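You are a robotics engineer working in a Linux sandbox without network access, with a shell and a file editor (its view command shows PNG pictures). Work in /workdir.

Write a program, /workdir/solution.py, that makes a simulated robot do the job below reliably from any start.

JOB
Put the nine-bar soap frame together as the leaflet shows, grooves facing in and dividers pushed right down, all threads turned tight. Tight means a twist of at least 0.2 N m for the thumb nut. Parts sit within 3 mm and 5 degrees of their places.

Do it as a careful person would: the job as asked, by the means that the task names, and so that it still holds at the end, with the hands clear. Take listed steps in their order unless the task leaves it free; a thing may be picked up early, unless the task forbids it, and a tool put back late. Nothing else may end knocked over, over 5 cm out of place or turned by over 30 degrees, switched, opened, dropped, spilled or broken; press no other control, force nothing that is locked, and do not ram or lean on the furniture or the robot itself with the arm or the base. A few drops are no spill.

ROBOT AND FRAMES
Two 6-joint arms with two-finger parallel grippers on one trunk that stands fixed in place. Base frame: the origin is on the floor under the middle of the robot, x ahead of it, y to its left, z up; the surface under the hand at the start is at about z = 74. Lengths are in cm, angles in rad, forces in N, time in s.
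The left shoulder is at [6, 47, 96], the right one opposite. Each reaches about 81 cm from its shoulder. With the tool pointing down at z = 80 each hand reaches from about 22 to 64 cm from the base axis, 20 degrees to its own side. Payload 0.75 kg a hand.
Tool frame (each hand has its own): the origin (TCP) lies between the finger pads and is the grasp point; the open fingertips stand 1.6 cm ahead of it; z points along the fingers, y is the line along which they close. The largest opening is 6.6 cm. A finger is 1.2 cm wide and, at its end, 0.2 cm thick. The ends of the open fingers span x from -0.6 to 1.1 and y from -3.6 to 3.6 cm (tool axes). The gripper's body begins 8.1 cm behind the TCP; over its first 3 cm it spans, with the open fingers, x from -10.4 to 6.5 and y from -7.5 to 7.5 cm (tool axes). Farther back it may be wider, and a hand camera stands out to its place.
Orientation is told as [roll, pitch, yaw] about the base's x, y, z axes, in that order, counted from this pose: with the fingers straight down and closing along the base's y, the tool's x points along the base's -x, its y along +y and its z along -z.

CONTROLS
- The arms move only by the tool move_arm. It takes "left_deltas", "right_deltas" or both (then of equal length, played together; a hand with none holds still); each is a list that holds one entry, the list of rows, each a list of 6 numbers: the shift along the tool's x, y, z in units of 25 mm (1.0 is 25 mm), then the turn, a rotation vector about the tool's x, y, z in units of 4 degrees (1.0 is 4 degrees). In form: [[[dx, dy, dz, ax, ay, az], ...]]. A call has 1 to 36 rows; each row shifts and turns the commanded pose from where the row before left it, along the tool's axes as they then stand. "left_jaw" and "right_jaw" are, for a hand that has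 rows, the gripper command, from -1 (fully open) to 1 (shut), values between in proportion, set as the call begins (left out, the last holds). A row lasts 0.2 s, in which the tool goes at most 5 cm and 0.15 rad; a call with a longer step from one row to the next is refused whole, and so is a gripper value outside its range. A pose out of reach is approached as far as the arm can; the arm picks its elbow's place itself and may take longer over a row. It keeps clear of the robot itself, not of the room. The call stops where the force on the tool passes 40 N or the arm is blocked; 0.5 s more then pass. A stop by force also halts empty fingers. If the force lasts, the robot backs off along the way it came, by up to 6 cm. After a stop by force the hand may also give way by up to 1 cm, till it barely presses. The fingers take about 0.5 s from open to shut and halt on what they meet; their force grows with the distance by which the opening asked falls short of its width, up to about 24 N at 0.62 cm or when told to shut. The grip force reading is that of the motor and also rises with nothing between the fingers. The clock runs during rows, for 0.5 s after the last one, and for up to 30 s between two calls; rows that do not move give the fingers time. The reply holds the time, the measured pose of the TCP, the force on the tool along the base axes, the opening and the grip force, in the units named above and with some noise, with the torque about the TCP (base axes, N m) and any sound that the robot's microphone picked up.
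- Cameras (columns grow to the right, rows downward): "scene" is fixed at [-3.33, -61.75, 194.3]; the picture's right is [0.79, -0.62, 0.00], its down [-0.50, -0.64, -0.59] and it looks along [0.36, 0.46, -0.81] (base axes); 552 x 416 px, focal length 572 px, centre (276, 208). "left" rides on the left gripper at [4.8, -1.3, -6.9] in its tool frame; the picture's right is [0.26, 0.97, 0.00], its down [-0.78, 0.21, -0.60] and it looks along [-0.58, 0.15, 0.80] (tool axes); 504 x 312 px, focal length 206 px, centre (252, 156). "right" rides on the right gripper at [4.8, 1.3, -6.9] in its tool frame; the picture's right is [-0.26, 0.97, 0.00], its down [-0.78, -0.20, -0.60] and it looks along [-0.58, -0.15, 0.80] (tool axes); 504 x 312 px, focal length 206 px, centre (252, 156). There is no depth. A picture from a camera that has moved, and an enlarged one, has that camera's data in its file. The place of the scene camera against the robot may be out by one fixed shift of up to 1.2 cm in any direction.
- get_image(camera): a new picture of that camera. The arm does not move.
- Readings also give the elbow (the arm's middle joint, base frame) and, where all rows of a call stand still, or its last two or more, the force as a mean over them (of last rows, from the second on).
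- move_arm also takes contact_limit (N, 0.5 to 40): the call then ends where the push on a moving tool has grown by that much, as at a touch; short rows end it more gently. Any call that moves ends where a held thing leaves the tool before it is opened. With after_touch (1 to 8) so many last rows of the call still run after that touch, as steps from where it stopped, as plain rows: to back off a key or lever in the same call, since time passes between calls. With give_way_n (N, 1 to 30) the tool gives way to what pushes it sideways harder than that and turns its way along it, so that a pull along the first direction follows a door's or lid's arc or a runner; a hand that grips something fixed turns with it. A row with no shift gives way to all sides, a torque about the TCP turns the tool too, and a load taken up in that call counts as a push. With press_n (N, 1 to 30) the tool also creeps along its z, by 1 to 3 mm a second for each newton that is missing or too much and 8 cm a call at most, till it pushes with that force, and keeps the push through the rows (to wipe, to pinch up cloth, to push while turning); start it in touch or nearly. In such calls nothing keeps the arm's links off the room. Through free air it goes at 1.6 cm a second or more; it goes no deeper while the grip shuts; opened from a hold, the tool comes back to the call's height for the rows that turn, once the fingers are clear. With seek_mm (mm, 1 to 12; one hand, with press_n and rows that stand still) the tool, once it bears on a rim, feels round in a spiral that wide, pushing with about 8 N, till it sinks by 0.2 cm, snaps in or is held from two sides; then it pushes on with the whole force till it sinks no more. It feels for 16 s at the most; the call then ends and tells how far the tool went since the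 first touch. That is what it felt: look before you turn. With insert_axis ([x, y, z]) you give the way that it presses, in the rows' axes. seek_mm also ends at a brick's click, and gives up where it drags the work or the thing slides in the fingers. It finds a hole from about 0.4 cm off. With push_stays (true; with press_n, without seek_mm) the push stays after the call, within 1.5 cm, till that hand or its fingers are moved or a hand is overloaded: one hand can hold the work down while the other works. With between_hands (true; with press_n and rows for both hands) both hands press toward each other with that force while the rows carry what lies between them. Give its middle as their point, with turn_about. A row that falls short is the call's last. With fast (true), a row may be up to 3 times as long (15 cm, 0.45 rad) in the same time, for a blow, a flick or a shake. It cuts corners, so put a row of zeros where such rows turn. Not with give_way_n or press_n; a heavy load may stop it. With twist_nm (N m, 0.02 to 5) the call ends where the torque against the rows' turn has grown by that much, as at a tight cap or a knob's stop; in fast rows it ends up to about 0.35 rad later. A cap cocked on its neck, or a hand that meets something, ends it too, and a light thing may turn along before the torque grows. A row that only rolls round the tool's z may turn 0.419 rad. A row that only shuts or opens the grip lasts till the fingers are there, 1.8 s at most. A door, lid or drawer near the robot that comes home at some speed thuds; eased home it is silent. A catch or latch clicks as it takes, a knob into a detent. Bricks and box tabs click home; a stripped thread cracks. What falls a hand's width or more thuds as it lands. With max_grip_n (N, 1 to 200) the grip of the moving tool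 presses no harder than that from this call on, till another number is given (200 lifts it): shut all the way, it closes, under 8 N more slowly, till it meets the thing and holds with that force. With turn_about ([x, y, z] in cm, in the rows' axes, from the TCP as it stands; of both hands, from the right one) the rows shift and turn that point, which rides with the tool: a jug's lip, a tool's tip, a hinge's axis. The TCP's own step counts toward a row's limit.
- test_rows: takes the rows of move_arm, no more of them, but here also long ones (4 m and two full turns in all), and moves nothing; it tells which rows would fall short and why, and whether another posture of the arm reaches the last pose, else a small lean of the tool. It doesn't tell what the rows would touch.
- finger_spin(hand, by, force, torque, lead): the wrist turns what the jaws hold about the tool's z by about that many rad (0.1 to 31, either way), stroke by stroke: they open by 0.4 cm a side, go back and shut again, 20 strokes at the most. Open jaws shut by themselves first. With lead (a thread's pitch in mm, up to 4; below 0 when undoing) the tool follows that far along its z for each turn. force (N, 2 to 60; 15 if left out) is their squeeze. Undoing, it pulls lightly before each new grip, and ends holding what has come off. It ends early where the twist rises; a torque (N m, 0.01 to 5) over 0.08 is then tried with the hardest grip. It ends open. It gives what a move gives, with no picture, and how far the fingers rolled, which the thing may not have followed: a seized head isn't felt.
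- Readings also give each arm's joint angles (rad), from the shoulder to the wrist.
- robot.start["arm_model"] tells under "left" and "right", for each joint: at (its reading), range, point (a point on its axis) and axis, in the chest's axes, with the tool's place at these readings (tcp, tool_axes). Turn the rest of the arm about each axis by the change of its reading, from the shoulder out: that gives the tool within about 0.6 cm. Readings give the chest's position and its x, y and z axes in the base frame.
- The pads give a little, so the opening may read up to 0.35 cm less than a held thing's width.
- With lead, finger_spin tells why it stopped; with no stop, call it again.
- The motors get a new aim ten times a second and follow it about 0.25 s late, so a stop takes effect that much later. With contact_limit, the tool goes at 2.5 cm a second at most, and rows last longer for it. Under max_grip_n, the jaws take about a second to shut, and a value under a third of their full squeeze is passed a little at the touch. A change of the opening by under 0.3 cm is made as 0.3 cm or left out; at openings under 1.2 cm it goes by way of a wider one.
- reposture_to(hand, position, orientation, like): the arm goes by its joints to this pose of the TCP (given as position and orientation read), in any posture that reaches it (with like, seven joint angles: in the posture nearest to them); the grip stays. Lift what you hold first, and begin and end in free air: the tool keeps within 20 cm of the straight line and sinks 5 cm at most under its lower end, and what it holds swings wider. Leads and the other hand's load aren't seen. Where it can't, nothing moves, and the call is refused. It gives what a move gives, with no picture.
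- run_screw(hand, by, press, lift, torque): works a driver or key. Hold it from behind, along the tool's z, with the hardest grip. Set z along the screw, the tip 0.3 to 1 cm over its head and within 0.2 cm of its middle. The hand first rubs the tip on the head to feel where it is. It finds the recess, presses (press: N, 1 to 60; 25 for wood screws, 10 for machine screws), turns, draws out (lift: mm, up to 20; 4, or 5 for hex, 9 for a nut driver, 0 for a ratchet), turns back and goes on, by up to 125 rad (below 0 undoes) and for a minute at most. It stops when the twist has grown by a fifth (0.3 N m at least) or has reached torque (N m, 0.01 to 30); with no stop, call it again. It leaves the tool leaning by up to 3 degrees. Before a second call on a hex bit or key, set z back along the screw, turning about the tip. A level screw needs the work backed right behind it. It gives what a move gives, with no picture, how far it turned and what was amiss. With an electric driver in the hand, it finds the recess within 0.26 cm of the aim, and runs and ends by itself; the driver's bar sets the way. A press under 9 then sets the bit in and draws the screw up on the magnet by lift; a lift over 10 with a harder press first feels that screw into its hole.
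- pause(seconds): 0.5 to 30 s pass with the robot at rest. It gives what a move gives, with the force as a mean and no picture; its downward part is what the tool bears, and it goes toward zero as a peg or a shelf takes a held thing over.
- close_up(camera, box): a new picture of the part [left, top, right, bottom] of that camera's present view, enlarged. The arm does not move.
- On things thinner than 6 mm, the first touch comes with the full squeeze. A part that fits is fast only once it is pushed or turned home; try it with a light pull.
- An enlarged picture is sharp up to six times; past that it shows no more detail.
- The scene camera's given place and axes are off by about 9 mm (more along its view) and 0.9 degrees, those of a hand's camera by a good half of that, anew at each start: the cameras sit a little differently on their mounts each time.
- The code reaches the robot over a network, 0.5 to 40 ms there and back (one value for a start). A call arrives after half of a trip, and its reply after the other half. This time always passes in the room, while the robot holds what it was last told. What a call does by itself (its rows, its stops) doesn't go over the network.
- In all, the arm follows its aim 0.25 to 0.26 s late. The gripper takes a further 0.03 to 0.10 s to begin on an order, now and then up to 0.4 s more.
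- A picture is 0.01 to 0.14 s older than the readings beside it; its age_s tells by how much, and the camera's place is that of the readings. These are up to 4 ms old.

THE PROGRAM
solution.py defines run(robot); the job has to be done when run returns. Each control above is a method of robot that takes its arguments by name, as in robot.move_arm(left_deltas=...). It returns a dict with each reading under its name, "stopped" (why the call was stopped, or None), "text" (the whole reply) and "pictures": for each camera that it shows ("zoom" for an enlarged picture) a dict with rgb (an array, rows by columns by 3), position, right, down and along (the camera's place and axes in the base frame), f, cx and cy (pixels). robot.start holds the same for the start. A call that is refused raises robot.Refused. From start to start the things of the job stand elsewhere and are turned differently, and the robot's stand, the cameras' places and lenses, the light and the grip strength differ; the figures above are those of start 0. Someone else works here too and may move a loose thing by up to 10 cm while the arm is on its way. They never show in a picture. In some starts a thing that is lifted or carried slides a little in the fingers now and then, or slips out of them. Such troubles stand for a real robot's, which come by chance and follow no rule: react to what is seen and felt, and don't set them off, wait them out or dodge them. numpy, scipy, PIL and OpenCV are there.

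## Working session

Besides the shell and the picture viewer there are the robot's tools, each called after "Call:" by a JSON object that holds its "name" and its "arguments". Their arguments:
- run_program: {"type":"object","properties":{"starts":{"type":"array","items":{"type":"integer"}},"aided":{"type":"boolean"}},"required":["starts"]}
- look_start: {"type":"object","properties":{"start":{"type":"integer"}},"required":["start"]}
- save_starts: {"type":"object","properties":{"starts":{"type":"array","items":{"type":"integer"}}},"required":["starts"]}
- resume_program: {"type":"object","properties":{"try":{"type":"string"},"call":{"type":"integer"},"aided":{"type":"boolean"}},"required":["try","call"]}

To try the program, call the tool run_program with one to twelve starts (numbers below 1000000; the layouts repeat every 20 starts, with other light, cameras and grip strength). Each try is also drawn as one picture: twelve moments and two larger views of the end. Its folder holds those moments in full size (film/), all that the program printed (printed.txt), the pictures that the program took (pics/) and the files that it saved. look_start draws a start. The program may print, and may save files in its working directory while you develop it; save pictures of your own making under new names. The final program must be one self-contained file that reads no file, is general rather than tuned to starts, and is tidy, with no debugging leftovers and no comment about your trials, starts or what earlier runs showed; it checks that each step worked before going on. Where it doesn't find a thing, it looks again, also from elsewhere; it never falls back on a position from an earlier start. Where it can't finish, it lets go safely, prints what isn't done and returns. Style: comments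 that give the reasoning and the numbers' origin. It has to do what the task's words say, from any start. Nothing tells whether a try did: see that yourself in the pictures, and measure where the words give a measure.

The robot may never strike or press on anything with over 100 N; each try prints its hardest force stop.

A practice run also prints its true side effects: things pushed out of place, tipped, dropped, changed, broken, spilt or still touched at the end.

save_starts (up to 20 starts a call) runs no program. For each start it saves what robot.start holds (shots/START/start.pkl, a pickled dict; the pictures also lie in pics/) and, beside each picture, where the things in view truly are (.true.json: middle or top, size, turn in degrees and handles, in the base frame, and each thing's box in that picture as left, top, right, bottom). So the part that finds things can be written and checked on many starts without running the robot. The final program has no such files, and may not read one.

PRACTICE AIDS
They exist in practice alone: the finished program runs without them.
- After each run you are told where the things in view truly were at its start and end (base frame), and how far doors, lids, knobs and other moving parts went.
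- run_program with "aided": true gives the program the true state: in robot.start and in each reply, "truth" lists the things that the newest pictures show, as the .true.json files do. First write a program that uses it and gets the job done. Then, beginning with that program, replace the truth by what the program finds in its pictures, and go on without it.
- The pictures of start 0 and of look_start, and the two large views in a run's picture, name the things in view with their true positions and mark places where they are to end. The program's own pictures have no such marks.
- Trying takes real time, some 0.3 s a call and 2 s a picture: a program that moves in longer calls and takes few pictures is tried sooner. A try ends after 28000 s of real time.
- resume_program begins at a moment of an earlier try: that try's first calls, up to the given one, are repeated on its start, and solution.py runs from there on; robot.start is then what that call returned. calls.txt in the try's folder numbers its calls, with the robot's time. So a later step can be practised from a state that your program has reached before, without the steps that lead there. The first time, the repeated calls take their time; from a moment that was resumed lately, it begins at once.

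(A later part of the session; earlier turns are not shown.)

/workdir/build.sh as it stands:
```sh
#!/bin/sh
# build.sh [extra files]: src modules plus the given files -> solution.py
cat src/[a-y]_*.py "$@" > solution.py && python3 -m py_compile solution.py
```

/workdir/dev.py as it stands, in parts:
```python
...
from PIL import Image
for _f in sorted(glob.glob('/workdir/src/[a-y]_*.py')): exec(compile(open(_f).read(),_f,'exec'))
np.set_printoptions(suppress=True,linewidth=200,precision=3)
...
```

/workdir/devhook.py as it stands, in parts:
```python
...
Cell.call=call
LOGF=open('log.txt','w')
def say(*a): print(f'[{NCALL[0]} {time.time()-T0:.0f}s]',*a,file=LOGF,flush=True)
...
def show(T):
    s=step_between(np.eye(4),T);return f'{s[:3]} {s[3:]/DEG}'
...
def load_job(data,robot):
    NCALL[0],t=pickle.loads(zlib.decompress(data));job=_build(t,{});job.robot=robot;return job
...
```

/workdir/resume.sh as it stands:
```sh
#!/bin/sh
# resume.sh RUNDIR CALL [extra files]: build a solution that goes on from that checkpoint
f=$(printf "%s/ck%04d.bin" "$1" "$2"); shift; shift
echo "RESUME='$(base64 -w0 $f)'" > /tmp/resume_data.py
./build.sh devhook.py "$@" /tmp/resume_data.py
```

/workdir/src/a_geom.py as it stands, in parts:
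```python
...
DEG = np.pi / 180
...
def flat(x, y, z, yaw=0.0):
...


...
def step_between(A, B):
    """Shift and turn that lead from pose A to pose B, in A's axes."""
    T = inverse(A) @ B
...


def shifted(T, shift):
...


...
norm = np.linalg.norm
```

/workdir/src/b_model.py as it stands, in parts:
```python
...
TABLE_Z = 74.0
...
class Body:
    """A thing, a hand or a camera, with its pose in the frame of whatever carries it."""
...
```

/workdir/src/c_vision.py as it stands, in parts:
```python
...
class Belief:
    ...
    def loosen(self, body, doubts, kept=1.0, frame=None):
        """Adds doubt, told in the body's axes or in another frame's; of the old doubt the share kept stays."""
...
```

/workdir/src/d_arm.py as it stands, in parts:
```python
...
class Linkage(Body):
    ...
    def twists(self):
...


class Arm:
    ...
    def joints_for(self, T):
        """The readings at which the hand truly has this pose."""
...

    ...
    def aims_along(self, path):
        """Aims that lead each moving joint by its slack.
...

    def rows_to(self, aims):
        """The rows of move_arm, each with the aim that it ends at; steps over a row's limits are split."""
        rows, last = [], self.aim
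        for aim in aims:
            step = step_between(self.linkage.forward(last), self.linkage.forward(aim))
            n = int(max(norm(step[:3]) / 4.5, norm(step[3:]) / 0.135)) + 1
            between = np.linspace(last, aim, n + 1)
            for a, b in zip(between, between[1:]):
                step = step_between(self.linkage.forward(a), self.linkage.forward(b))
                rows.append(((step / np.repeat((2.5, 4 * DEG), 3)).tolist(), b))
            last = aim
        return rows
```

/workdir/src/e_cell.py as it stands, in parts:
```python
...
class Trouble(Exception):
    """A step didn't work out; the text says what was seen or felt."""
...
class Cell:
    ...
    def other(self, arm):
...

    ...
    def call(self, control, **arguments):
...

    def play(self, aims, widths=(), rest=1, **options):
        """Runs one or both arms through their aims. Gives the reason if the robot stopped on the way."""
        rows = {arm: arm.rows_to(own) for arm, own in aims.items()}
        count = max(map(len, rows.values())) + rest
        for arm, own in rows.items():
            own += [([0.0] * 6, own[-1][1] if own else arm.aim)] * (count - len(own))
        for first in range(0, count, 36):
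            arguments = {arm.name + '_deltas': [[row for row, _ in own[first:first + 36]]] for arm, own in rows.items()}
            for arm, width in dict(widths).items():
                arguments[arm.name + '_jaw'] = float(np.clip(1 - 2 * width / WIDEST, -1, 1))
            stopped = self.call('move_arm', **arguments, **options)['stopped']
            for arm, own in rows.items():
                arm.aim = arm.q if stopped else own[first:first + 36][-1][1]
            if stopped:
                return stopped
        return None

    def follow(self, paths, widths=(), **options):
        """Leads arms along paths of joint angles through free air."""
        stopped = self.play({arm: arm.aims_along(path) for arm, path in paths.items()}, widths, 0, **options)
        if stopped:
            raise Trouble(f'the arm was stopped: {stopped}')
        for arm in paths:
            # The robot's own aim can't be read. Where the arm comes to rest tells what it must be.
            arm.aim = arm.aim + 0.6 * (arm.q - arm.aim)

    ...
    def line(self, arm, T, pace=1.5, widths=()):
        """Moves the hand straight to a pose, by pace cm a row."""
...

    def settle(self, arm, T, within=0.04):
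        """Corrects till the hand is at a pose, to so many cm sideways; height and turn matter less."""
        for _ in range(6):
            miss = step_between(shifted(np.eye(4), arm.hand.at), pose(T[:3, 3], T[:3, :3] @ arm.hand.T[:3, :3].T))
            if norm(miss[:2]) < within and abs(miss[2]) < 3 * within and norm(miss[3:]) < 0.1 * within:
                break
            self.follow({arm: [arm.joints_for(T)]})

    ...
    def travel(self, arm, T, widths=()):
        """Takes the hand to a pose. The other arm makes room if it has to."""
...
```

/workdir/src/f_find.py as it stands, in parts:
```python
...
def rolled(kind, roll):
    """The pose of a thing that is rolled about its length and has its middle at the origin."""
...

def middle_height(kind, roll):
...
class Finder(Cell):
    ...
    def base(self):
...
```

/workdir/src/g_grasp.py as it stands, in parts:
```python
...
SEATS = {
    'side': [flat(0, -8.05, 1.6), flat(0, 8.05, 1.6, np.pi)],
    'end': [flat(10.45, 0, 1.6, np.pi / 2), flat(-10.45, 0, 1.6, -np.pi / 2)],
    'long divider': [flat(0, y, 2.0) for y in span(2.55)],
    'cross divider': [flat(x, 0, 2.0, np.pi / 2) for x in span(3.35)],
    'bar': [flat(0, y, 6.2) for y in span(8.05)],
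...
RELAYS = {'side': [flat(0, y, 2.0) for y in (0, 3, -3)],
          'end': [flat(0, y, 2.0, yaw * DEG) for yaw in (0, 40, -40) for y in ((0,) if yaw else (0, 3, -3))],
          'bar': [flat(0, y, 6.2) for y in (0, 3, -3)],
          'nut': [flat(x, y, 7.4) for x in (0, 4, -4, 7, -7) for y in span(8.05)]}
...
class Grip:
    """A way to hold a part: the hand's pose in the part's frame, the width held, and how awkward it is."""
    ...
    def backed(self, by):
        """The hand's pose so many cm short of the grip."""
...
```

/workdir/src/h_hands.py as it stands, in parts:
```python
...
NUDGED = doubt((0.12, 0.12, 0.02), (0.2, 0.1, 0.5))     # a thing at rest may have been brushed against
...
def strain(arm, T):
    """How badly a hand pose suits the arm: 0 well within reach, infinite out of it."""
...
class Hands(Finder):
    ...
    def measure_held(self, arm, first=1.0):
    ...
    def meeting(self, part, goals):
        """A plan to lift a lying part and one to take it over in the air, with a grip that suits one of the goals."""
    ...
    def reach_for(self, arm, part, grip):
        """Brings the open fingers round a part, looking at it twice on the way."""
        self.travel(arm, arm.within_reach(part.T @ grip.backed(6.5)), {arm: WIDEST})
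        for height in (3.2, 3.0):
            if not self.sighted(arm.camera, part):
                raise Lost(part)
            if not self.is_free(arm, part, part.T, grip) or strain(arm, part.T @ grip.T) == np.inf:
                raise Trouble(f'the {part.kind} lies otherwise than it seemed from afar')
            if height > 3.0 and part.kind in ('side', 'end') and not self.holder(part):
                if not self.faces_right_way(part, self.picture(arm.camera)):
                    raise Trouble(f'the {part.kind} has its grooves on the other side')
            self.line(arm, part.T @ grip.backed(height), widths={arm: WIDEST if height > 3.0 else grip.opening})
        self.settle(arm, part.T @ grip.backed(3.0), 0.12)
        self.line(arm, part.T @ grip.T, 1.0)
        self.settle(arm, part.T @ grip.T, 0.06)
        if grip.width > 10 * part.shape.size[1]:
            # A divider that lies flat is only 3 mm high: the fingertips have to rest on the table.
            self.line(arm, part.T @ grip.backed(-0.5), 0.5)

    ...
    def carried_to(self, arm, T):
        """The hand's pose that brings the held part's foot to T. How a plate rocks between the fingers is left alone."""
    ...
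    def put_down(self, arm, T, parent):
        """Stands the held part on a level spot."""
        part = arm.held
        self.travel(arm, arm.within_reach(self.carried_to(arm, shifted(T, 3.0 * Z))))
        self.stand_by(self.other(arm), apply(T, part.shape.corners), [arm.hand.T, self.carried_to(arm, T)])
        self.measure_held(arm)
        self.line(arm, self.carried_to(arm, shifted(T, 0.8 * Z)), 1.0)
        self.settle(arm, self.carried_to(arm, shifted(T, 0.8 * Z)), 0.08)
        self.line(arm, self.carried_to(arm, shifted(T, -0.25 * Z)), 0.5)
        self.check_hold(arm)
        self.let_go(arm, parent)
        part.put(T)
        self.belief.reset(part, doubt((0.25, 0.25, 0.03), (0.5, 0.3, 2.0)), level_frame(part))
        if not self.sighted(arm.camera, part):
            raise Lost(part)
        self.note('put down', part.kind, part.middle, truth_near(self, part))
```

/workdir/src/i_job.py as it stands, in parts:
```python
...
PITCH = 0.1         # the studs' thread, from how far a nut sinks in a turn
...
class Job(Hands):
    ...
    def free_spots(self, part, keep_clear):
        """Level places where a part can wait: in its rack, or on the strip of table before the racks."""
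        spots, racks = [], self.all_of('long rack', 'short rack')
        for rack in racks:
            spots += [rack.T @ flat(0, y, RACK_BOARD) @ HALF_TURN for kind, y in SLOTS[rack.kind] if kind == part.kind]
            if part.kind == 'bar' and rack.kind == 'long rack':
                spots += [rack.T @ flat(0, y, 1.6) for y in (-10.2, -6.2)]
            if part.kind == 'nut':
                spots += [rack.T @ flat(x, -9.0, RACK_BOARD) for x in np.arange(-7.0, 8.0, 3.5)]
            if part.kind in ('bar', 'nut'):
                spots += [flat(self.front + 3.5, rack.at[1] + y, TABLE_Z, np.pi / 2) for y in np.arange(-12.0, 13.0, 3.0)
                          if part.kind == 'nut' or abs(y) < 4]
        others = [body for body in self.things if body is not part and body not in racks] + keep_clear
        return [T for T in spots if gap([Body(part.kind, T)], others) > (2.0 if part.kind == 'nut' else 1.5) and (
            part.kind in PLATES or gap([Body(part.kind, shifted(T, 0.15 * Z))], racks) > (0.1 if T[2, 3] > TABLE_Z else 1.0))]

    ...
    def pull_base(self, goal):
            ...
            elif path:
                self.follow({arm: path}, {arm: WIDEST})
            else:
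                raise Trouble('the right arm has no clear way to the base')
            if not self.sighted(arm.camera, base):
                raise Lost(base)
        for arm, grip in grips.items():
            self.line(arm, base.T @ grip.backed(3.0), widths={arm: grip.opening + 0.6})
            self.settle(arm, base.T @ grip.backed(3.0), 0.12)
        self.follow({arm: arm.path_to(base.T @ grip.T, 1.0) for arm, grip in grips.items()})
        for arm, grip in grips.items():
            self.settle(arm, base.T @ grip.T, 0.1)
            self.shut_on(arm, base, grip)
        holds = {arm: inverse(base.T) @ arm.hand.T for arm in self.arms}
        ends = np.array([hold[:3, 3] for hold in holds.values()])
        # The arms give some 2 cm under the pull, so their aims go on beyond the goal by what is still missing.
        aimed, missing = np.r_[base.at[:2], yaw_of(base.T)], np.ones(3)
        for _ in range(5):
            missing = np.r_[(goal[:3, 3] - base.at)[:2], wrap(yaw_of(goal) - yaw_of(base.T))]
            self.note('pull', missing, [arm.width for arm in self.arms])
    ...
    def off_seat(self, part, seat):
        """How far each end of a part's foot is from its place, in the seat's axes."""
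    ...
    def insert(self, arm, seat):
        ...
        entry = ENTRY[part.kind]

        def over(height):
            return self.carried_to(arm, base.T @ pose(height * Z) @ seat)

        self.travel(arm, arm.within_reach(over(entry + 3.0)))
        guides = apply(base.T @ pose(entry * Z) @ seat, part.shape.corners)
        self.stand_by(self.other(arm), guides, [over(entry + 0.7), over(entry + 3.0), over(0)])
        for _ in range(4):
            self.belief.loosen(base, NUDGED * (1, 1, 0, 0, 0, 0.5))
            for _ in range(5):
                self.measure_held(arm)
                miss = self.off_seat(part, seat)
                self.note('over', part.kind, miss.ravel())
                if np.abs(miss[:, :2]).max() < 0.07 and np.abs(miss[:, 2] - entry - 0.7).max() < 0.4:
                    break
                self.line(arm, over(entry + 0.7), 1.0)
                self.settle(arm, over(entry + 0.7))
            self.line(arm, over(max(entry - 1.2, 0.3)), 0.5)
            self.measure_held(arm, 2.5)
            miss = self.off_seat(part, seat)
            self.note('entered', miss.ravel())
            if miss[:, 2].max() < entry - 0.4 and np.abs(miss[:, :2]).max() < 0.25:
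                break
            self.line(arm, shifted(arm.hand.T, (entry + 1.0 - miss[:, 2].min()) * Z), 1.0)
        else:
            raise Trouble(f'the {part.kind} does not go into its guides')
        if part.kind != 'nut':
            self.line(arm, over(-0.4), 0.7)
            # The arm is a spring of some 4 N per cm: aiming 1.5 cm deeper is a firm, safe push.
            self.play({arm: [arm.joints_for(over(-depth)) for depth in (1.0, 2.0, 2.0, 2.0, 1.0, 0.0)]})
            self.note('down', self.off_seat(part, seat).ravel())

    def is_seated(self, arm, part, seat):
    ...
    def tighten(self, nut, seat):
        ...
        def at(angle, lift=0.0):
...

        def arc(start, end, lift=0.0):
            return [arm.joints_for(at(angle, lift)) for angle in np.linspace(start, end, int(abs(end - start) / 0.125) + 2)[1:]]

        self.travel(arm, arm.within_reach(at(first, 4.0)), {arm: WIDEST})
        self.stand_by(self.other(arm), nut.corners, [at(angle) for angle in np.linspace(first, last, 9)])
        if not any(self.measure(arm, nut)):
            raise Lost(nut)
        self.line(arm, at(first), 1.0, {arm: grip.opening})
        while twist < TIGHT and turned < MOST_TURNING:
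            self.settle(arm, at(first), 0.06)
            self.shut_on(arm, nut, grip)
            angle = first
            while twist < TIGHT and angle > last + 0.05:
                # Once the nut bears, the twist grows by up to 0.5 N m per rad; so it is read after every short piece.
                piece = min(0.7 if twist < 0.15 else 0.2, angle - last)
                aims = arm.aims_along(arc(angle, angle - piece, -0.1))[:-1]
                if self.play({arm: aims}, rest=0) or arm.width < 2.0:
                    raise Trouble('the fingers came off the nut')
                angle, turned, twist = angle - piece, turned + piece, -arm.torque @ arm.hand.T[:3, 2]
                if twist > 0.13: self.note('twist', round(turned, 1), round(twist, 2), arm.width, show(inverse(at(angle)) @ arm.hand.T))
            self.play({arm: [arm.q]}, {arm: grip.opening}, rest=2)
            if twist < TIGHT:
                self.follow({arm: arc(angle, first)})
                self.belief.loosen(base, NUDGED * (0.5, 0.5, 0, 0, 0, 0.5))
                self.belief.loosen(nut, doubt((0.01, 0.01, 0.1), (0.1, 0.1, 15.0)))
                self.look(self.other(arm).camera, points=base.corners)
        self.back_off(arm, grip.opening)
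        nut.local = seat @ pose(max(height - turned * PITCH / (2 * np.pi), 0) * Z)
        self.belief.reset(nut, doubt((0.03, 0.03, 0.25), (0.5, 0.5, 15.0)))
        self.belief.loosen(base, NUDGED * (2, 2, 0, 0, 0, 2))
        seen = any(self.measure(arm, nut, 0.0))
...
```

```bash
cd /workdir && grep -v -e measured -e 'shut nut' runs/024_start20/log.txt | cut -c1-150 | head -100
```

```text
[654 2s] plan nut left 0.0 True [ 0.25 -0.25  2.1 ] [ 68.88 166.3    0.  ]
[666 14s] stand by right 0.48 True
[670 19s] over nut [0.04 0.3  3.57 0.04 0.3  3.57]
[680 25s] over nut [-0.07  0.1   1.97 -0.07  0.1   1.97]
[689 31s] over nut [-0.17  0.24  1.94 -0.17  0.24  1.94]
[695 36s] over nut [-0.02  0.03  2.15 -0.02  0.03  2.15]
[699 39s] entered [-0.02  0.    0.6  -0.02  0.    0.6 ]
[705 44s] seated nut [-0.03  0.01  0.63 -0.03  0.01  0.63] TRUE [28.4, 7.6, 82.8] y-150.0 t0
[705 44s] checkpoint t 1085.7
[705 45s] plan nut right 0.0 True [0.25 0.25 2.1 ] [  68.88 -166.3    -0.  ]
[722 59s] stand by left 0.48 True
[725 64s] over nut [-0.11 -0.25  4.32 -0.11 -0.25  4.32]
[734 70s] over nut [0.08 0.33 2.11 0.08 0.33 2.11]
[741 75s] over nut [0.02 0.12 2.13 0.02 0.12 2.13]
[748 81s] over nut [0.01 0.1  2.11 0.01 0.1  2.11]
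[752 84s] over nut [0.   0.07 2.05 0.   0.07 2.05]
[760 90s] entered [0.09 0.13 1.24 0.09 0.13 1.24]
[763 93s] over nut [-0.26  0.02  1.44 -0.26  0.02  1.44]
[768 97s] over nut [0.07 0.06 1.93 0.07 0.06 1.93]
[778 104s] over nut [-0.16  0.07  2.05 -0.16  0.07  2.05]
[788 111s] over nut [-0.04  0.1   1.93 -0.04  0.1   1.93]
[794 116s] over nut [-0.02  0.1   2.06 -0.02  0.1   2.06]
[803 123s] entered [-0.07  0.02  0.6  -0.07  0.02  0.6 ]
[809 127s] seated nut [-0.04 -0.    0.64 -0.04 -0.    0.64] TRUE [28.3, -8.4, 82.8] y119.0 t0
[809 127s] checkpoint t 1215.6
[809 128s] plan nut right 1.1 True [-0.06 -0.06  2.3 ] [-63.14 152.43   8.87]
[821 137s] stand by left 0.61 True
[825 142s] over nut [0.13 0.08 4.13 0.13 0.08 4.13]
[831 147s] over nut [0.02 0.1  2.18 0.02 0.1  2.18]
[841 154s] over nut [0.03 0.03 2.1  0.03 0.03 2.1 ]
[845 159s] entered [0.26 0.36 1.43 0.26 0.36 1.43]
[849 164s] over nut [0.07 0.36 1.68 0.07 0.36 1.68]
[855 169s] over nut [-0.05  0.04  2.03 -0.05  0.04  2.03]
[859 174s] entered [0.09 0.24 1.42 0.09 0.24 1.42]
[863 178s] over nut [-0.01  0.19  1.66 -0.01  0.19  1.66]
[873 185s] over nut [-0.19 -0.01  2.21 -0.19 -0.01  2.21]
[883 192s] over nut [0.02 0.19 2.03 0.02 0.19 2.03]
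[893 198s] over nut [0.03 0.04 2.15 0.03 0.04 2.15]
[897 203s] entered [0.31 0.35 1.41 0.31 0.35 1.41]
[901 207s] over nut [0.22 0.26 1.66 0.22 0.26 1.66]
[911 215s] over nut [-0.12  0.02  2.16 -0.12  0.02  2.16]
[915 218s] over nut [-0.    0.09  2.23 -0.    0.09  2.23]
[925 225s] over nut [-0.09  0.05  2.12 -0.09  0.05  2.12]
[935 232s] over nut [-0.22 -0.03  1.59 -0.22 -0.03  1.59]
[946 240s] entered [0.35 0.34 1.43 0.35 0.34 1.43]
[947 241s] TROUBLE the nut does not go into its guides
[948 242s] plan nut right 1.1 True [-0.06 -0.06  2.3 ] [-63.14 152.43   8.87]
[949 243s] stand by left 0.6 True
[952 246s] over nut [0.14 0.1  4.7  0.14 0.1  4.7 ]
[962 253s] over nut [0.07 0.14 2.   0.07 0.14 2.  ]
[970 260s] over nut [0.01 0.08 2.2  0.01 0.08 2.2 ]
[980 267s] over nut [-0.03  0.04  2.02 -0.03  0.04  2.02]
[984 271s] entered [0.02 0.02 0.85 0.02 0.02 0.85]
[990 276s] seated nut [ 0.02 -0.    0.66  0.02 -0.    0.66] TRUE [51.9, -8.5, 82.8] y-1.0 t0
[990 276s] checkpoint t 1419.7
[990 278s] plan nut right 8.4 True [-0.7  -0.19  2.35] [-18.3  139.     6.66]
[1002 287s] stand by left 0.66 False
[1002 287s] stand by left 0.6 True
[1005 290s] over nut [ 0.06 -0.22  4.1   0.06 -0.22  4.1 ]
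[1014 296s] over nut [-0.14 -0.14  1.71 -0.14 -0.14  1.71]
[1020 301s] over nut [-0.05  0.07  2.07 -0.05  0.07  2.07]
[1029 307s] over nut [-0.01  0.03  2.21 -0.01  0.03  2.21]
[1032 311s] entered [0.43 0.24 1.49 0.43 0.24 1.49]
[1035 314s] over nut [0.33 0.31 2.27 0.33 0.31 2.27]
[1039 317s] over nut [-0.03  0.05  2.28 -0.03  0.05  2.28]
[1042 321s] entered [0.54 0.29 1.38 0.54 0.29 1.38]
[1045 323s] over nut [0.19 0.17 1.41 0.19 0.17 1.41]
[1054 329s] over nut [0.04 0.02 2.15 0.04 0.02 2.15]
[1057 333s] entered [0.04 0.03 0.57 0.04 0.03 0.57]
[1062 336s] seated nut [ 0.02 -0.01  0.64  0.02 -0.01  0.64] TRUE [52.0, 7.6, 82.8] y-82.0 t0
[1062 336s] checkpoint t 1511.7
[1062 336s] tighten right [0.35 0.   2.2 ] [  0. 180.   0.] 5.76 0.6393838125985098
[1064 340s] stand by left 0.63 True
[1180 492s] twist 38.8 0.26 2.42 [ 0.01  0.03 -0.05] [-0.23 -0.12 -1.45]
[1181 493s] twist 39.0 0.42 2.42 [ 0.02  0.02 -0.05] [-0.1  -0.1  -1.85]
[1188 498s] tight 39.0 0.42 [-0.03  0.01  0.11] TRUE [28.1, -8.3, 82.2] y49.0 t0
[1188 498s] checkpoint t 1774.2
[1188 498s] tighten left [0.35 0.   2.2 ] [  0. 180.   0.] 5.76 0.6223858990757236
[1191 504s] stand by right 0.7 True
[1306 652s] twist 38.8 0.18 2.42 [-0.13 -0.03 -0.1 ] [-0.06 -0.12 -0.85]
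[1307 653s] twist 39.0 0.31 2.39 [-0.14 -0.01 -0.09] [ 0.04 -0.26 -1.33]
[1308 655s] twist 39.2 0.45 2.39 [-0.14 -0.01 -0.1 ] [ 0.01 -0.25 -1.68]
[1315 660s] tight 39.2 0.45 [-0.   -0.01  0.15] TRUE [28.4, 7.9, 82.2] y140.0 t0
[1315 660s] checkpoint t 2049.3
[1315 660s] tighten right [-0.28  0.    2.45] [  0. 157.   0.] 2.44 0.6318680572380941
[1317 665s] stand by left 0.7 True
[1512 896s] twist 40.5 0.21 2.42 [-0.09 -0.12 -0.05] [ 0.38 -0.13 -1.13]
[1513 897s] twist 40.7 0.32 2.42 [-0.11 -0.12 -0.04] [ 0.2  -0.5  -1.74]
[1514 898s] twist 40.9 0.44 2.42 [-0.15 -0.13 -0.02] [ 0.4  -0.49 -2.07]
[1521 902s] tight 40.9 0.44 [ 0.01 -0.   -0.  ] TRUE [51.0, -9.6, 82.2] y-104.0 t0
[1521 902s] checkpoint t 2431.0
[1521 902s] tighten left [-0.28  0.    2.45] [  0. 157.   0.] 2.09 0.6367329648741844
[1523 906s] stand by right 0.2 True
[1743 1149s] twist 38.4 0.13 2.39 [0.18 0.06 0.11] [-0.27  0.02 -0.67]
[1744 1151s] twist 39.1 0.37 2.39 [0.19 0.03 0.07] [ 0.14  0.21 -1.79]
[1745 1153s] twist 39.3 0.49 2.42 [0.21 0.03 0.07] [ 0.28  0.15 -2.17]
[1751 1157s] tight 39.3 0.49 [0.01 0.03 0.01] TRUE [51.8, 6.9, 82.2] y-179.0 t0
[1751 1157s] checkpoint t 2842.5
[1753 1160s] end
```

```bash
cd /workdir
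cat > exp.py <<'E'

def trim(arm, T):
    J = arm.linkage.twists(); R = arm.hand.T[:3, :3]
    J = np.vstack([R @ J[:3], R @ J[3:]])
    miss = np.r_[T[:3, 3] - arm.hand.at, R @ step_between(arm.hand.T, T)[3:]]
    w = np.array([1, 1, 0.1, 1.0, 1.0, 10.0]); free = [0, 3, 4, 5]
    dq = np.zeros(6); dq[free] = np.linalg.lstsq(w[:, None] * J[:, free], w * miss, rcond=None)[0]
    return arm.q + dq

def experiment(job):
    rng=np.random.default_rng(0)
    for arm,k,lean in ((job.arms[1],2,27),(job.arms[1],0,0),(job.arms[0],3,35)):
        grip=Grip(0.55*Z,-Z,Y,lean*DEG,2.6,0);P=(job.base.T@SEATS['nut'][k])[:3,3]+4*Z
        T=min((flat(*P,a)@grip.T for a in np.arange(0,360,30)*DEG),key=lambda U:strain(arm,U))
        job.travel(arm,shifted(T,2*Z));say('q',arm.joints_for(T))
        e=lambda U:' '.join(f'{v*100:4.0f}' for v in arm.hand.at-U[:3,3])
        for mode in ('full','trim'):
          for rep in range(3):
            U=shifted(T,rng.normal(size=3)*(.2,.2,0));job.line(arm,shifted(U,2*Z+rng.normal(size=3)*.3));job.line(arm,U,1.0);out=[e(U)]
            for n in range(3):
                job.follow({arm:[arm.joints_for(U) if mode=='full' else trim(arm,U)]});out.append(e(U))
            out.append('>')
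            if rep==0:
                V=shifted(U,-1.0*Z);job.line(arm,V,.5);out.append(e(V))
            else:
                for n in range(1,4):
                    V=shifted(U,-.3*n*Z);job.follow({arm:[arm.joints_for(V)]});out.append(e(V))
            say(mode,' |'.join(out))
E
./resume.sh runs/020_start20 654 exp.py
```

```text
(no output)
```

Call:
{"name": "resume_program", "arguments": {"try": "020_start20", "call": 654}}

```text
start 20: the program ran to its end; ended at 1227 s after 136 calls; force stops 0; side effects: none; picture: runs/025_start20/film.png
truly, at the start (base frame, cm): frame base middle [51.7, -1.7, 78.4], turned 170.0 degrees; frame side middle [53.2, 30.9, 77.1], turned -88.0 degrees; frame side middle [57.6, 31.0, 77.1], turned -88.0 degrees; frame end middle [53.8, -27.5, 77.1], turned -90.0 degrees; frame end middle [58.2, -27.5, 77.1], turned -90.0 degrees; long divider middle [45.6, 30.7, 76.9], turned -88.0 degrees; long divider middle [49.2, 30.8, 76.9], turned -88.0 degrees; cross divider middle [46.2, -27.5, 76.9], turned -90.0 degrees; cross divider middle [49.8, -27.5, 76.9], turned -90.0 degrees; clamp bar middle [41.4, 30.5, 76.2], turned -88.0 degrees; clamp bar middle [30.6, 28.8, 74.6], turned -95.0 degrees; thumb nut middle [32.0, -6.2, 74.8], turned -146.0 degrees; thumb nut middle [39.7, -25.1, 75.6], turned 90.0 degrees; thumb nut middle [38.5, -30.6, 75.6], turned -5.0 degrees; thumb nut middle [69.7, -37.5, 74.8], turned -123.0 degrees; long parts rack middle [47.6, 30.7, 75.1], turned -88.0 degrees
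truly, at the end (base frame, cm): frame base middle [40.1, -0.5, 78.4], turned 180.0 degrees; frame side middle [40.2, 7.6, 77.9], turned 0.0 degrees; frame side middle [40.1, -8.5, 77.9], turned 180.0 degrees; frame end middle [29.7, -0.4, 77.9], turned 90.0 degrees; frame end middle [50.6, -0.6, 77.9], turned -90.0 degrees; long divider middle [40.2, 2.1, 78.1], turned 0.0 degrees; long divider middle [40.2, -3.0, 78.1], turned 180.0 degrees; cross divider middle [36.8, -0.5, 78.1], turned -90.0 degrees; cross divider middle [43.5, -0.5, 78.1], turned -90.0 degrees; clamp bar middle [40.2, -8.4, 80.8], turned 180.0 degrees; clamp bar middle [40.1, 7.6, 80.8], turned 0.0 degrees; thumb nut middle [32.4, 51.8, 74.8], turned -88.0 degrees; thumb nut middle [39.6, -25.1, 75.6], turned 90.0 degrees; thumb nut middle [38.4, -30.6, 75.6], turned -5.0 degrees; thumb nut middle [69.7, -37.5, 74.8], turned -123.0 degrees; long parts rack middle [47.5, 30.7, 75.1], turned -88.0 degrees
5   10
[790 58s] trim    5    6   34 |  -1    3   22 |  -2   -0   17 |   3   -2   19 |> |   0    5   20 |  14   -1    9 | -10    2  -33
[790 58s] end
```

```bash
cd /workdir && cut -c1-190 runs/025_start20/log.txt | head -50
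```

```text
[656 2s] q [0.54 0.79 1.04 0.46 1.13 2.01]
[662 5s] full   -3    8   53 |  -5    0   18 |   1    8   -6 |  -4    4   -2 |> |  15    6   14
[670 7s] full   -2    2    4 |  10    1    8 |   1   -1   16 |   5   -0    9 |> |  -7    7   -1 |  17   -8   28 |  -6   12  -10
[678 10s] full    2    3   15 |  -3   -5    5 |   3    1    7 |  -6   -0   12 |> |  -3  -10   -1 |   2   -7    4 |   8  -12   12
[684 13s] trim    5   10   -0 |  13   -0    2 |  -0   -2    5 |   7    8   11 |> |   6    8   -9
[692 16s] trim   -9   -1    8 |   2  -15    3 |   6    3   10 |  -6   -3   10 |> |  11    3    5 |  -7    4  -17 |  -8    0   13
[700 19s] trim    5  -15    5 |  -1   -2    1 |   3   -6    4 |   0   -1   10 |> |   4    1   38 |  -3    3  -15 |  15    6   11
[701 21s] q [1.03 0.44 1.58 0.01 1.15 0.04]
[707 23s] full  -13  -22   -5 |   6    1   12 |  -4   -1   11 |   8   -3   11 |> | -20  -10  -10
[715 26s] full    0   15    7 |  17   22   -4 | -10  -14  -32 |   0    1   -6 |> |   9   17   12 |  -3   -5    4 |  -3   16   12
[723 29s] full   -1    1   15 |   9   -4   16 |  -9    7    3 |   4    0   19 |> |   7    6  -31 |   6    2   -7 |   3    2    4
[729 31s] trim   -2   10   18 |  -6    1   15 |   7   -1   20 |  -2    3   19 |> | -11  -19  -10
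[737 34s] trim    8   11   10 |   1   -4   13 |   1    0   15 |   9   -3   14 |> |   9   -1   -5 |  -5    4   17 |  -9    3  -17
[745 37s] trim    8   13    5 |   2    3    6 |  -8   -9    9 |   5    7   10 |> |   8    9   25 |  -9   -0   -9 |  -7   -7   -5
[746 39s] q [-0.54  0.77  1.14 -0.6   1.01 -1.78]
[752 41s] full   11  -11   33 |   2   -7   -5 |  -1    7  -12 |  -4   -1   -4 |> |  -5    7   29
[760 44s] full   -2  -11   35 |   3  -14   27 |   2   -5    7 |  19    2   23 |> |  -7   -6   18 |   1   14  -21 |   7    4   -1
[768 50s] full   11   -0   37 |  -6   -6   -4 |  15    1  -27 | -23   10  -28 |> |  -2    0   24 |   1   -7   37 |  16    0   12
[774 53s] trim   -2    4   37 |  -6    7   27 |   2   -8   18 |  -5    3   -2 |> |  -4    4   14
[782 56s] trim   10   -9   20 |  -2   -6   -2 |   2    7   -6 |   1    7   -6 |> | -13    7   -0 |   3  -10   28 |   9   -5   10
[790 58s] trim    5    6   34 |  -1    3   22 |  -2   -0   17 |   3   -2   19 |> |   0    5   20 |  14   -1    9 | -10    2  -33
[790 58s] end
```

```bash
cd /workdir && python3 - <<'E'
p='src/d_arm.py';s=open(p).read()
s=s.replace("def rows_to(self, aims):","def rows_to(self, aims, fast):")
s=s.replace("n = int(max(norm(step[:3]) / 4.5, norm(step[3:]) / 0.135)) + 1","n = int(max(norm(step[:3]) / 4.5, norm(step[3:]) / (0.4 if fast else 0.135))) + 1")
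open(p,'w').write(s)
p='src/e_cell.py';s=open(p).read()
s=s.replace("def play(self, aims, widths=(), rest=1, **options):","def play(self, aims, widths=(), rest=1, fast=False):")
s=s.replace("arm.rows_to(own) for","arm.rows_to(own, fast) for")
s=s.replace("self.call('move_arm', **arguments, **options)['stopped']","self.call('move_arm', **arguments, fast=fast)['stopped']")
s=s.replace("def follow(self, paths, widths=(), **options):","def follow(self, paths, widths=(), fast=False):")
s=s.replace("widths, 0, **options)","widths, 0, fast)")
s=s.replace("def settle(self, arm, T, within=0.04):","def settle(self, arm, T, within=0.1):")
s=s.replace("abs(miss[2]) < 3 * within","abs(miss[2]) < 2.2 * within")
open(p,'w').write(s)
p='src/h_hands.py';s=open(p).read()
s=s.replace("self.settle(arm, part.T @ grip.backed(3.0), 0.12)","self.settle(arm, part.T @ grip.backed(3.0), 0.2)").replace("self.settle(arm, part.T @ grip.T, 0.06)","self.settle(arm, part.T @ grip.T)")
s=s.replace("self.settle(arm, self.carried_to(arm, shifted(T, 0.8 * Z)), 0.08)","self.settle(arm, self.carried_to(arm, shifted(T, 0.8 * Z)), 0.15)")
open(p,'w').write(s)
p='src/i_job.py';s=open(p).read()
a=s.index("        for _ in range(4):\n            self.belief.loosen(base, NUDGED * (1, 1, 0, 0, 0, 0.5))");b=s.index("        else:\n            raise Trouble(f'the {part.kind} does not go")
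s=s[:a]+'''        for _ in range(4):
            self.belief.loosen(base, NUDGED * (1, 1, 0, 0, 0, 0.5))
            for _ in range(4):
                before = self.off_seat(part, seat)
                self.measure_held(arm)
                miss = self.off_seat(part, seat)
                self.note('over', part.kind, miss.ravel())
                if np.abs(miss - before)[:, :2].max() < 0.15 and np.abs(miss - (entry + 0.7) * Z).max() < 0.5:
                    break
                self.line(arm, over(entry + 0.7), 1.0)
            # The joints stick and slip by a millimetre, so the part only sinks while the readings have it in line.
            for _ in range(14):
                height, in_line = miss[:, 2].min(), np.abs(miss[:, :2]).max() < 0.09
                if miss[:, 2].max() < entry - 0.45:
                    break
                self.follow({arm: [arm.joints_for(over(height - 0.5 if in_line or height < entry + 0.15 else entry + 0.4))]})
                miss = self.off_seat(part, seat)
                self.note('servo', miss.ravel())
            self.measure_held(arm, 2.5)
            miss = self.off_seat(part, seat)
            self.note('entered', miss.ravel())
            if miss[:, 2].max() < entry - 0.3 and np.abs(miss[:, :2]).max() < 0.25:
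                break
            self.line(arm, shifted(arm.hand.T, (entry + 1.5 - miss[:, 2].min()) * Z), 1.0)
'''+s[b:]
s=s.replace("""        if part.kind != 'nut':
            self.line(arm, over(-0.4), 0.7)""","""        if part.kind == 'nut':
            self.line(arm, over(0.5), 0.5)
        else:
            self.line(arm, over(-0.4), 0.7)""")
s=s.replace("""        def arc(start, end, lift=0.0):
            return [arm.joints_for(at(angle, lift)) for angle in np.linspace(start, end, int(abs(end - start) / 0.125) + 2)[1:]]
""","""        def arc(start, end, pace, lift=0.0):
            return [arm.joints_for(at(angle, lift)) for angle in np.linspace(start, end, int(abs(end - start) / pace) + 2)[1:]]
""")
s=s.replace("self.settle(arm, at(first), 0.06)","self.settle(arm, at(first))")
s=s.replace("""                piece = min(0.7 if twist < 0.15 else 0.2, angle - last)
                aims = arm.aims_along(arc(angle, angle - piece, -0.1))[:-1]
                if self.play({arm: aims}, rest=0) or arm.width < 2.0:""","""                free = (height - 0.18) * 2 * np.pi / PITCH - turned
                piece = min(max(free, 0.7) if twist < 0.15 else 0.2, angle - last)
                aims = arm.aims_along(arc(angle, angle - piece, 0.3 if first - last > 5.0 else 0.15, -0.1))[:-1]
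                if self.play({arm: aims}, rest=0, fast=True) or arm.width < 2.0:""")
s=s.replace("self.follow({arm: arc(angle, first)})","self.follow({arm: arc(angle, first, 0.3)}, fast=True)")
s=s.replace("self.settle(arm, base.T @ grip.backed(3.0), 0.12)","self.settle(arm, base.T @ grip.backed(3.0), 0.2)").replace("self.settle(arm, base.T @ grip.T, 0.1)","self.settle(arm, base.T @ grip.T)")
open(p,'w').write(s)
E
cat > off.py <<'E'
# offline: load a checkpoint as `job`
import glob,os,sys
_src=''.join(open(f).read() for f in sorted(glob.glob('/workdir/src/[a-y]_*.py')))+open('/workdir/devhook.py').read().replace("open('log.txt','w')","sys.stdout")
exec(compile(_src,'sol','exec'))
def ck(run,call): return load_job(open(glob.glob(f'/workdir/runs/*{run}*/ck{call:04d}.bin')[0],'rb').read(),None)
E
cat > t8.py <<'E'
from off import *
job=ck('020_start20',559)
for kind,roll,xy,yaw in (('bar',90,(30,30),1.5),('bar',-90,(28,-30),1.2),('side',90,(28,-32),1.5),('end',-90,(30,45),.3),('long divider',90,(28,-30),1.2),('cross divider',90,(26,-25),.2)):
    part=Body(kind,flat(*xy,TABLE_Z+middle_height(kind,roll*DEG),yaw)@rolled(kind,roll*DEG))
    keep=job.things;job.things=[b for b in keep if b.kind in('base','long rack','short rack')]+[part]
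    t=time.time();plan,grip=job.meeting(part,[job.base.T@T for T in SEATS[kind]+RELAYS.get(kind,[])])
    print(kind,round(time.time()-t,1),plan.cost,plan.arm and (plan.arm.name,show(plan.grip.T),show(grip.T),show(plan.goal),plan.arm.joints_for(plan.goal@plan.grip.T),job.other(plan.arm).joints_for(plan.goal@grip.T)))
    job.things=keep
E
OPENBLAS_NUM_THREADS=1 python3 t8.py
```

```text
bar 5.3 1.1503144281473672 ('left', '[3.35 0.95 0.6 ] [   0.    127.28 -127.28]', '[-1.35  0.    1.8 ] [180.   0.   0.]', '[30.37  8.21 95.58] [ 40.73 -23.51 -56.77]', array([-0.75,  0.63,  1.15, -0.71,  1.64,  0.39]), array([ 1.35,  0.54,  1.29, -0.74,  0.91, -0.32]))
bar 4.7 1.146700394196439 ('right', '[-3.35 -0.95  0.6 ] [-90.  -0.  -0.]', '[1.35 0.   1.8 ] [  0. 180.   0.]', '[29.63  7.79 95.58] [-40.73  23.51 -56.77]', array([ 1.37,  0.61,  1.19, -0.73,  0.95, -0.33]), array([-0.74,  0.56,  1.27, -0.7 ,  1.61,  0.43]))
side 4.1 1.1465003391665893 ('right', '[3.35 1.31 2.3 ] [   0.    127.28 -127.28]', '[-1.35  0.    4.25] [180.   0.   0.]', '[28.59  7.19 94.37] [ 26.96  46.7  112.74]', array([ 1.38,  0.6 ,  1.2 , -0.73,  0.96, -0.33]), array([-0.73,  0.56,  1.25, -0.7 ,  1.63,  0.43]))
end 2.9 1.1271439306580653 ('left', '[ 3.35 -1.31  2.3 ] [  0.   127.28 127.28]', '[-1.35  0.    4.25] [180.   0.   0.]', '[28.59 -7.19 94.37] [ -26.96   46.7  -112.74]', array([-1.41,  0.62,  1.17,  0.77,  0.93,  0.4 ]), array([ 0.69,  0.55,  1.26,  0.74,  1.66, -0.36]))
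long divider 3.8 1.3152452144422964 ('right', '[3.35 1.58 2.1 ] [   0.    127.28 -127.28]', '[-1.35  0.    3.85] [180.   0.   0.]', '[28.71  7.26 94.52] [ 26.96  46.7  112.74]', array([ 1.38,  0.59,  1.2 , -0.73,  0.96, -0.33]), array([-0.73,  0.56,  1.25, -0.7 ,  1.63,  0.43]))
cross divider 3.7 1.3688390969929525 ('right', '[3.35 1.58 2.1 ] [   0.    127.28 -127.28]', '[-1.35  0.    3.85] [180.   0.   0.]', '[28.71  7.26 94.52] [ 26.96  46.7  112.74]', array([ 1.38,  0.59,  1.2 , -0.73,  0.96, -0.33]), array([-0.73,  0.56,  1.25, -0.7 ,  1.63,  0.43]))
```

```bash
cd /workdir && ./build.sh devhook.py && cat > lg.sh <<'E'
#!/bin/sh
# lg.sh RUNPREFIX : short digest of each log
for d in runs/$1*; do echo "== $d"; grep -e TROUBLE -e stopped -e Error -e 'line [0-9]' -e found -e handover -e TEXT -e '\] end' -e '\] tight ' $d/log.txt | cut -c1-${2:-170}; done
E
chmod +x lg.sh
```

```text
(no output)
```

Call:
{"name": "run_program", "arguments": {"starts": [43,49,54,41], "aided": true}}

```text
start 43: the program ran to its end; ended at 187 s after 54 calls; force stops 0; side effects: slab bar is still touched; picture: runs/026_start43/film.png
truly, at the start (base frame, cm): frame base middle [45.6, -15.9, 78.4], turned -93.0 degrees; frame side middle [48.8, 14.7, 77.1], turned -92.0 degrees; frame side middle [53.2, 14.6, 77.1], turned -92.0 degrees; frame end middle [48.8, -42.5, 77.1], turned -90.0 degrees; frame end middle [53.2, -42.5, 77.1], turned -90.0 degrees; long divider middle [41.2, 15.0, 76.9], turned -92.0 degrees; long divider middle [44.8, 14.9, 76.9], turned -92.0 degrees; cross divider middle [41.2, -42.5, 76.9], turned -90.0 degrees; cross divider middle [44.8, -42.5, 76.9], turned -90.0 degrees; clamp bar middle [37.0, 15.1, 76.2], turned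 -92.0 degrees; clamp bar middle [28.7, 7.0, 75.0], turned -87.0 degrees; thumb nut middle [28.6, -16.5, 74.8], turned -21.0 degrees; thumb nut middle [34.7, -40.1, 75.6], turned 90.0 degrees; thumb nut middle [33.9, -48.1, 75.6], turned 157.0 degrees; thumb nut middle [53.5, -57.1, 74.8], turned 97.0 degrees; long parts rack middle [43.2, 14.9, 75.1], turned -92.0 degrees
truly, at the end (base frame, cm): frame base middle [45.6, -15.9, 78.4], turned -93.0 degrees; frame side middle [48.8, 14.7, 77.1], turned -92.0 degrees; frame side middle [53.2, 14.6, 77.1], turned -92.0 degrees; frame end middle [48.8, -42.5, 77.1], turned -90.0 degrees; frame end middle [53.2, -42.5, 77.1], turned -90.0 degrees; long divider middle [41.2, 15.0, 76.9], turned -92.0 degrees; long divider middle [44.8, 14.9, 76.9], turned -92.0 degrees; cross divider middle [41.2, -42.5, 76.9], turned -90.0 degrees; cross divider middle [44.8, -42.5, 76.9], turned -90.0 degrees; clamp bar middle [37.0, 15.1, 76.2], turned -92.0 degrees; clamp bar middle [30.4, 41.7, 103.4], turned 149.0 degrees; thumb nut middle [28.6, -16.5, 74.8], turned -21.0 degrees; thumb nut middle [34.7, -40.1, 75.6], turned 90.0 degrees; thumb nut middle [33.9, -48.1, 75.6], turned 157.0 degrees; thumb nut middle [53.5, -57.1, 74.8], turned 97.0 degrees; short parts rack middle [43.2, -42.5, 75.1], turned -90.0 degrees
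28 -127.28] [-1.35  0.    1.8 ] [180.   0.   0.] [30.37  8.21 95.58] [ 40.73 -23.51 -56.77]
[52 163s] TROUBLE a bar is not where it was
[54 168s] end

start 49: the program ran to its end; ended at 27 s after 20 calls; force stops 0; side effects: none; picture: runs/026_start49/film.png
truly, at the start (base frame, cm): frame base middle [57.2, -7.7, 78.4], turned 171.0 degrees; frame side middle [59.0, 22.9, 77.1], turned -86.0 degrees; frame side middle [63.4, 23.2, 77.1], turned -86.0 degrees; frame end middle [58.8, -32.5, 77.1], turned -90.0 degrees; frame end middle [63.2, -32.5, 77.1], turned -90.0 degrees; long divider middle [51.4, 22.3, 76.9], turned -86.0 degrees; long divider middle [55.0, 22.6, 76.9], turned -86.0 degrees; cross divider middle [51.2, -32.5, 76.9], turned -90.0 degrees; cross divider middle [54.8, -32.5, 76.9], turned -90.0 degrees; clamp bar middle [47.3, 22.0, 76.2], turned -86.0 degrees; clamp bar middle [41.5, 27.0, 76.2], turned -87.0 degrees; thumb nut middle [51.3, -48.3, 74.8], turned 66.0 degrees; thumb nut middle [44.7, -30.1, 75.6], turned 90.0 degrees; thumb nut middle [44.7, -34.9, 75.6], turned 90.0 degrees; thumb nut middle [37.0, -29.7, 74.8], turned 60.0 degrees; short parts rack middle [53.2, -32.5, 75.1], turned -90.0 degrees
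truly, at the end (base frame, cm): frame base middle [57.2, -7.7, 78.4], turned 171.0 degrees; frame side middle [59.0, 22.9, 77.1], turned -86.0 degrees; frame side middle [63.4, 23.2, 77.1], turned -86.0 degrees; frame end middle [58.8, -32.5, 77.1], turned -90.0 degrees; frame end middle [63.2, -32.5, 77.1], turned -90.0 degrees; long divider middle [51.4, 22.3, 76.9], turned -86.0 degrees; long divider middle [55.0, 22.6, 76.9], turned -86.0 degrees; cross divider middle [51.2, -32.5, 76.9], turned -90.0 degrees; cross divider middle [54.8, -32.5, 76.9], turned -90.0 degrees; clamp bar middle [47.3, 22.0, 76.2], turned -86.0 degrees; clamp bar middle [41.5, 27.0, 76.2], turned -87.0 degrees; thumb nut middle [51.3, -48.3, 74.8], turned 66.0 degrees; thumb nut middle [44.7, -30.1, 75.6], turned 90.0 degrees; thumb nut middle [44.7, -34.9, 75.6], turned 90.0 degrees; thumb nut middle [37.0, -29.7, 74.8], turned 60.0 degrees; short parts rack middle [53.2, -32.5, 75.1], turned -90.0 degrees
n in zip(*found))
    ^^^^^^^^^^^^^^^^^^^^^^^^^^^^^^^^^^^^^^^^^^^^^^^^^^^^^
ValueError: not enough values to unpack (expected 5, got 0)

[20 70s] end

start 54: the program ran to its end; ended at 1533 s after 829 calls; force stops 0; side effects: none; picture: runs/026_start54/film.png
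truly, at the start (base frame, cm): frame base middle [50.7, 4.8, 78.4], turned -91.0 degrees; frame side middle [53.0, 34.2, 77.1], turned -91.0 degrees; frame side middle [57.4, 34.2, 77.1], turned -91.0 degrees; frame end middle [53.8, -22.5, 77.1], turned -90.0 degrees; frame end middle [58.2, -22.5, 77.1], turned -90.0 degrees; long divider middle [45.4, 34.4, 76.9], turned -91.0 degrees; long divider middle [49.0, 34.3, 76.9], turned -91.0 degrees; cross divider middle [46.2, -22.5, 76.9], turned -90.0 degrees; cross divider middle [49.8, -22.5, 76.9], turned -90.0 degrees; clamp bar middle [41.2, 34.5, 76.2], turned -91.0 degrees; clamp bar middle [37.2, 34.6, 76.2], turned -91.0 degrees; thumb nut middle [36.0, -31.8, 75.6], turned -29.0 degrees; thumb nut middle [39.7, -20.1, 75.6], turned 90.0 degrees; thumb nut middle [39.7, -24.9, 75.6], turned 90.0 degrees; thumb nut middle [34.2, -25.1, 75.0], turned -165.0 degrees; long parts rack middle [47.4, 34.4, 75.1], turned -91.0 degrees
truly, at the end (base frame, cm): frame base middle [37.2, 2.7, 78.4], turned -91.0 degrees; frame side middle [45.3, 2.7, 77.9], turned -91.0 degrees; frame end middle [37.2, -7.7, 77.9], turned 180.0 degrees; frame end middle [37.4, 13.2, 77.9], turned 0.0 degrees; long divider middle [34.7, 2.8, 78.1], turned -91.0 degrees; long divider middle [39.8, 2.8, 78.1], turned -91.0 degrees; cross divider middle [37.2, -0.6, 78.1], turned 180.0 degrees; cross divider middle [37.3, 6.1, 78.1], turned 180.0 degrees; clamp bar middle [45.3, 2.7, 80.8], turned -91.0 degrees; clamp bar middle [29.2, 2.8, 80.8], turned -90.0 degrees; thumb nut middle [29.0, -9.0, 82.2], turned -91.0 degrees; thumb nut middle [45.1, -9.1, 82.2], turned 34.0 degrees; thumb nut middle [29.2, 14.6, 82.2], turned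 57.0 degrees; thumb nut middle [45.3, 14.5, 82.2], turned -19.0 degrees; long parts rack middle [47.4, 34.4, 75.1], turned -91.0 degrees; short parts rack middle [48.2, -22.5, 75.1], turned -90.0 degrees
ured [True, True, True]
[826 1027s] tight 39.9 0.41 [0.05 0.   0.03] TRUE [29.2, 14.6, 82.2] y57.0 t0
[826 1027s] checkpoint t 1517.2
[829 1030s] end

start 41: the program ran to its end; ended at 881 s after 724 calls; force stops 0; side effects: slab end is still touched; picture: runs/026_start41/film.png
truly, at the start (base frame, cm): frame base middle [51.2, -0.5, 78.4], turned -90.0 degrees; frame side middle [53.6, 29.5, 77.1], turned -88.0 degrees; frame side middle [58.0, 29.7, 77.1], turned -88.0 degrees; frame end middle [53.8, -27.5, 77.1], turned -90.0 degrees; frame end middle [58.2, -27.5, 77.1], turned -90.0 degrees; long divider middle [46.0, 29.3, 76.9], turned -88.0 degrees; long divider middle [49.6, 29.4, 76.9], turned -88.0 degrees; cross divider middle [46.2, -27.5, 76.9], turned -90.0 degrees; cross divider middle [49.8, -27.5, 76.9], turned -90.0 degrees; clamp bar middle [41.9, 29.1, 76.2], turned -88.0 degrees; clamp bar middle [34.0, 21.1, 75.2], turned -105.0 degrees; thumb nut middle [66.3, -13.3, 74.8], turned -130.0 degrees; thumb nut middle [39.7, -25.1, 75.6], turned 90.0 degrees; thumb nut middle [39.7, -29.9, 75.6], turned 90.0 degrees; thumb nut middle [51.6, -40.2, 74.8], turned -4.0 degrees; short parts rack middle [48.2, -27.5, 75.1], turned -90.0 degrees
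truly, at the end (base frame, cm): frame base middle [32.2, -2.0, 78.3], turned -94.0 degrees; frame side middle [40.2, -2.6, 77.9], turned -94.0 degrees; frame side middle [24.2, -1.5, 77.6], turned 86.0 degrees; frame end middle [31.6, -12.5, 77.8], turned 176.0 degrees; frame end middle [34.6, 16.0, 88.1], turned -18.0 degrees; long divider middle [46.1, 29.3, 76.9], turned -88.0 degrees; long divider middle [49.6, 29.4, 76.9], turned -88.0 degrees; cross divider middle [46.1, -27.8, 76.9], turned -89.0 degrees; cross divider middle [49.7, -27.8, 76.9], turned -89.0 degrees; clamp bar middle [41.9, 29.1, 76.2], turned -88.0 degrees; clamp bar middle [31.9, 30.2, 74.6], turned -89.0 degrees; thumb nut middle [66.3, -13.3, 74.8], turned -130.0 degrees; thumb nut middle [39.6, -25.5, 75.6], turned 91.0 degrees; thumb nut middle [39.6, -30.3, 75.6], turned 91.0 degrees; thumb nut middle [51.6, -40.2, 74.8], turned -4.0 degrees; long parts rack middle [48.0, 29.3, 75.1], turned -88.0 degrees
truly, parts that move: microwave door turns from 0 (shut) to 100 (open) degrees: 0 at the start, 0 to 0 on the way, 0 at the end
red [True, True, True]
[721 757s] entered [ 1.52 -5.9   0.04  2.17 -3.58  3.73]
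[722 758s] TROUBLE the end does not go into its guides
[724 761s] end
```

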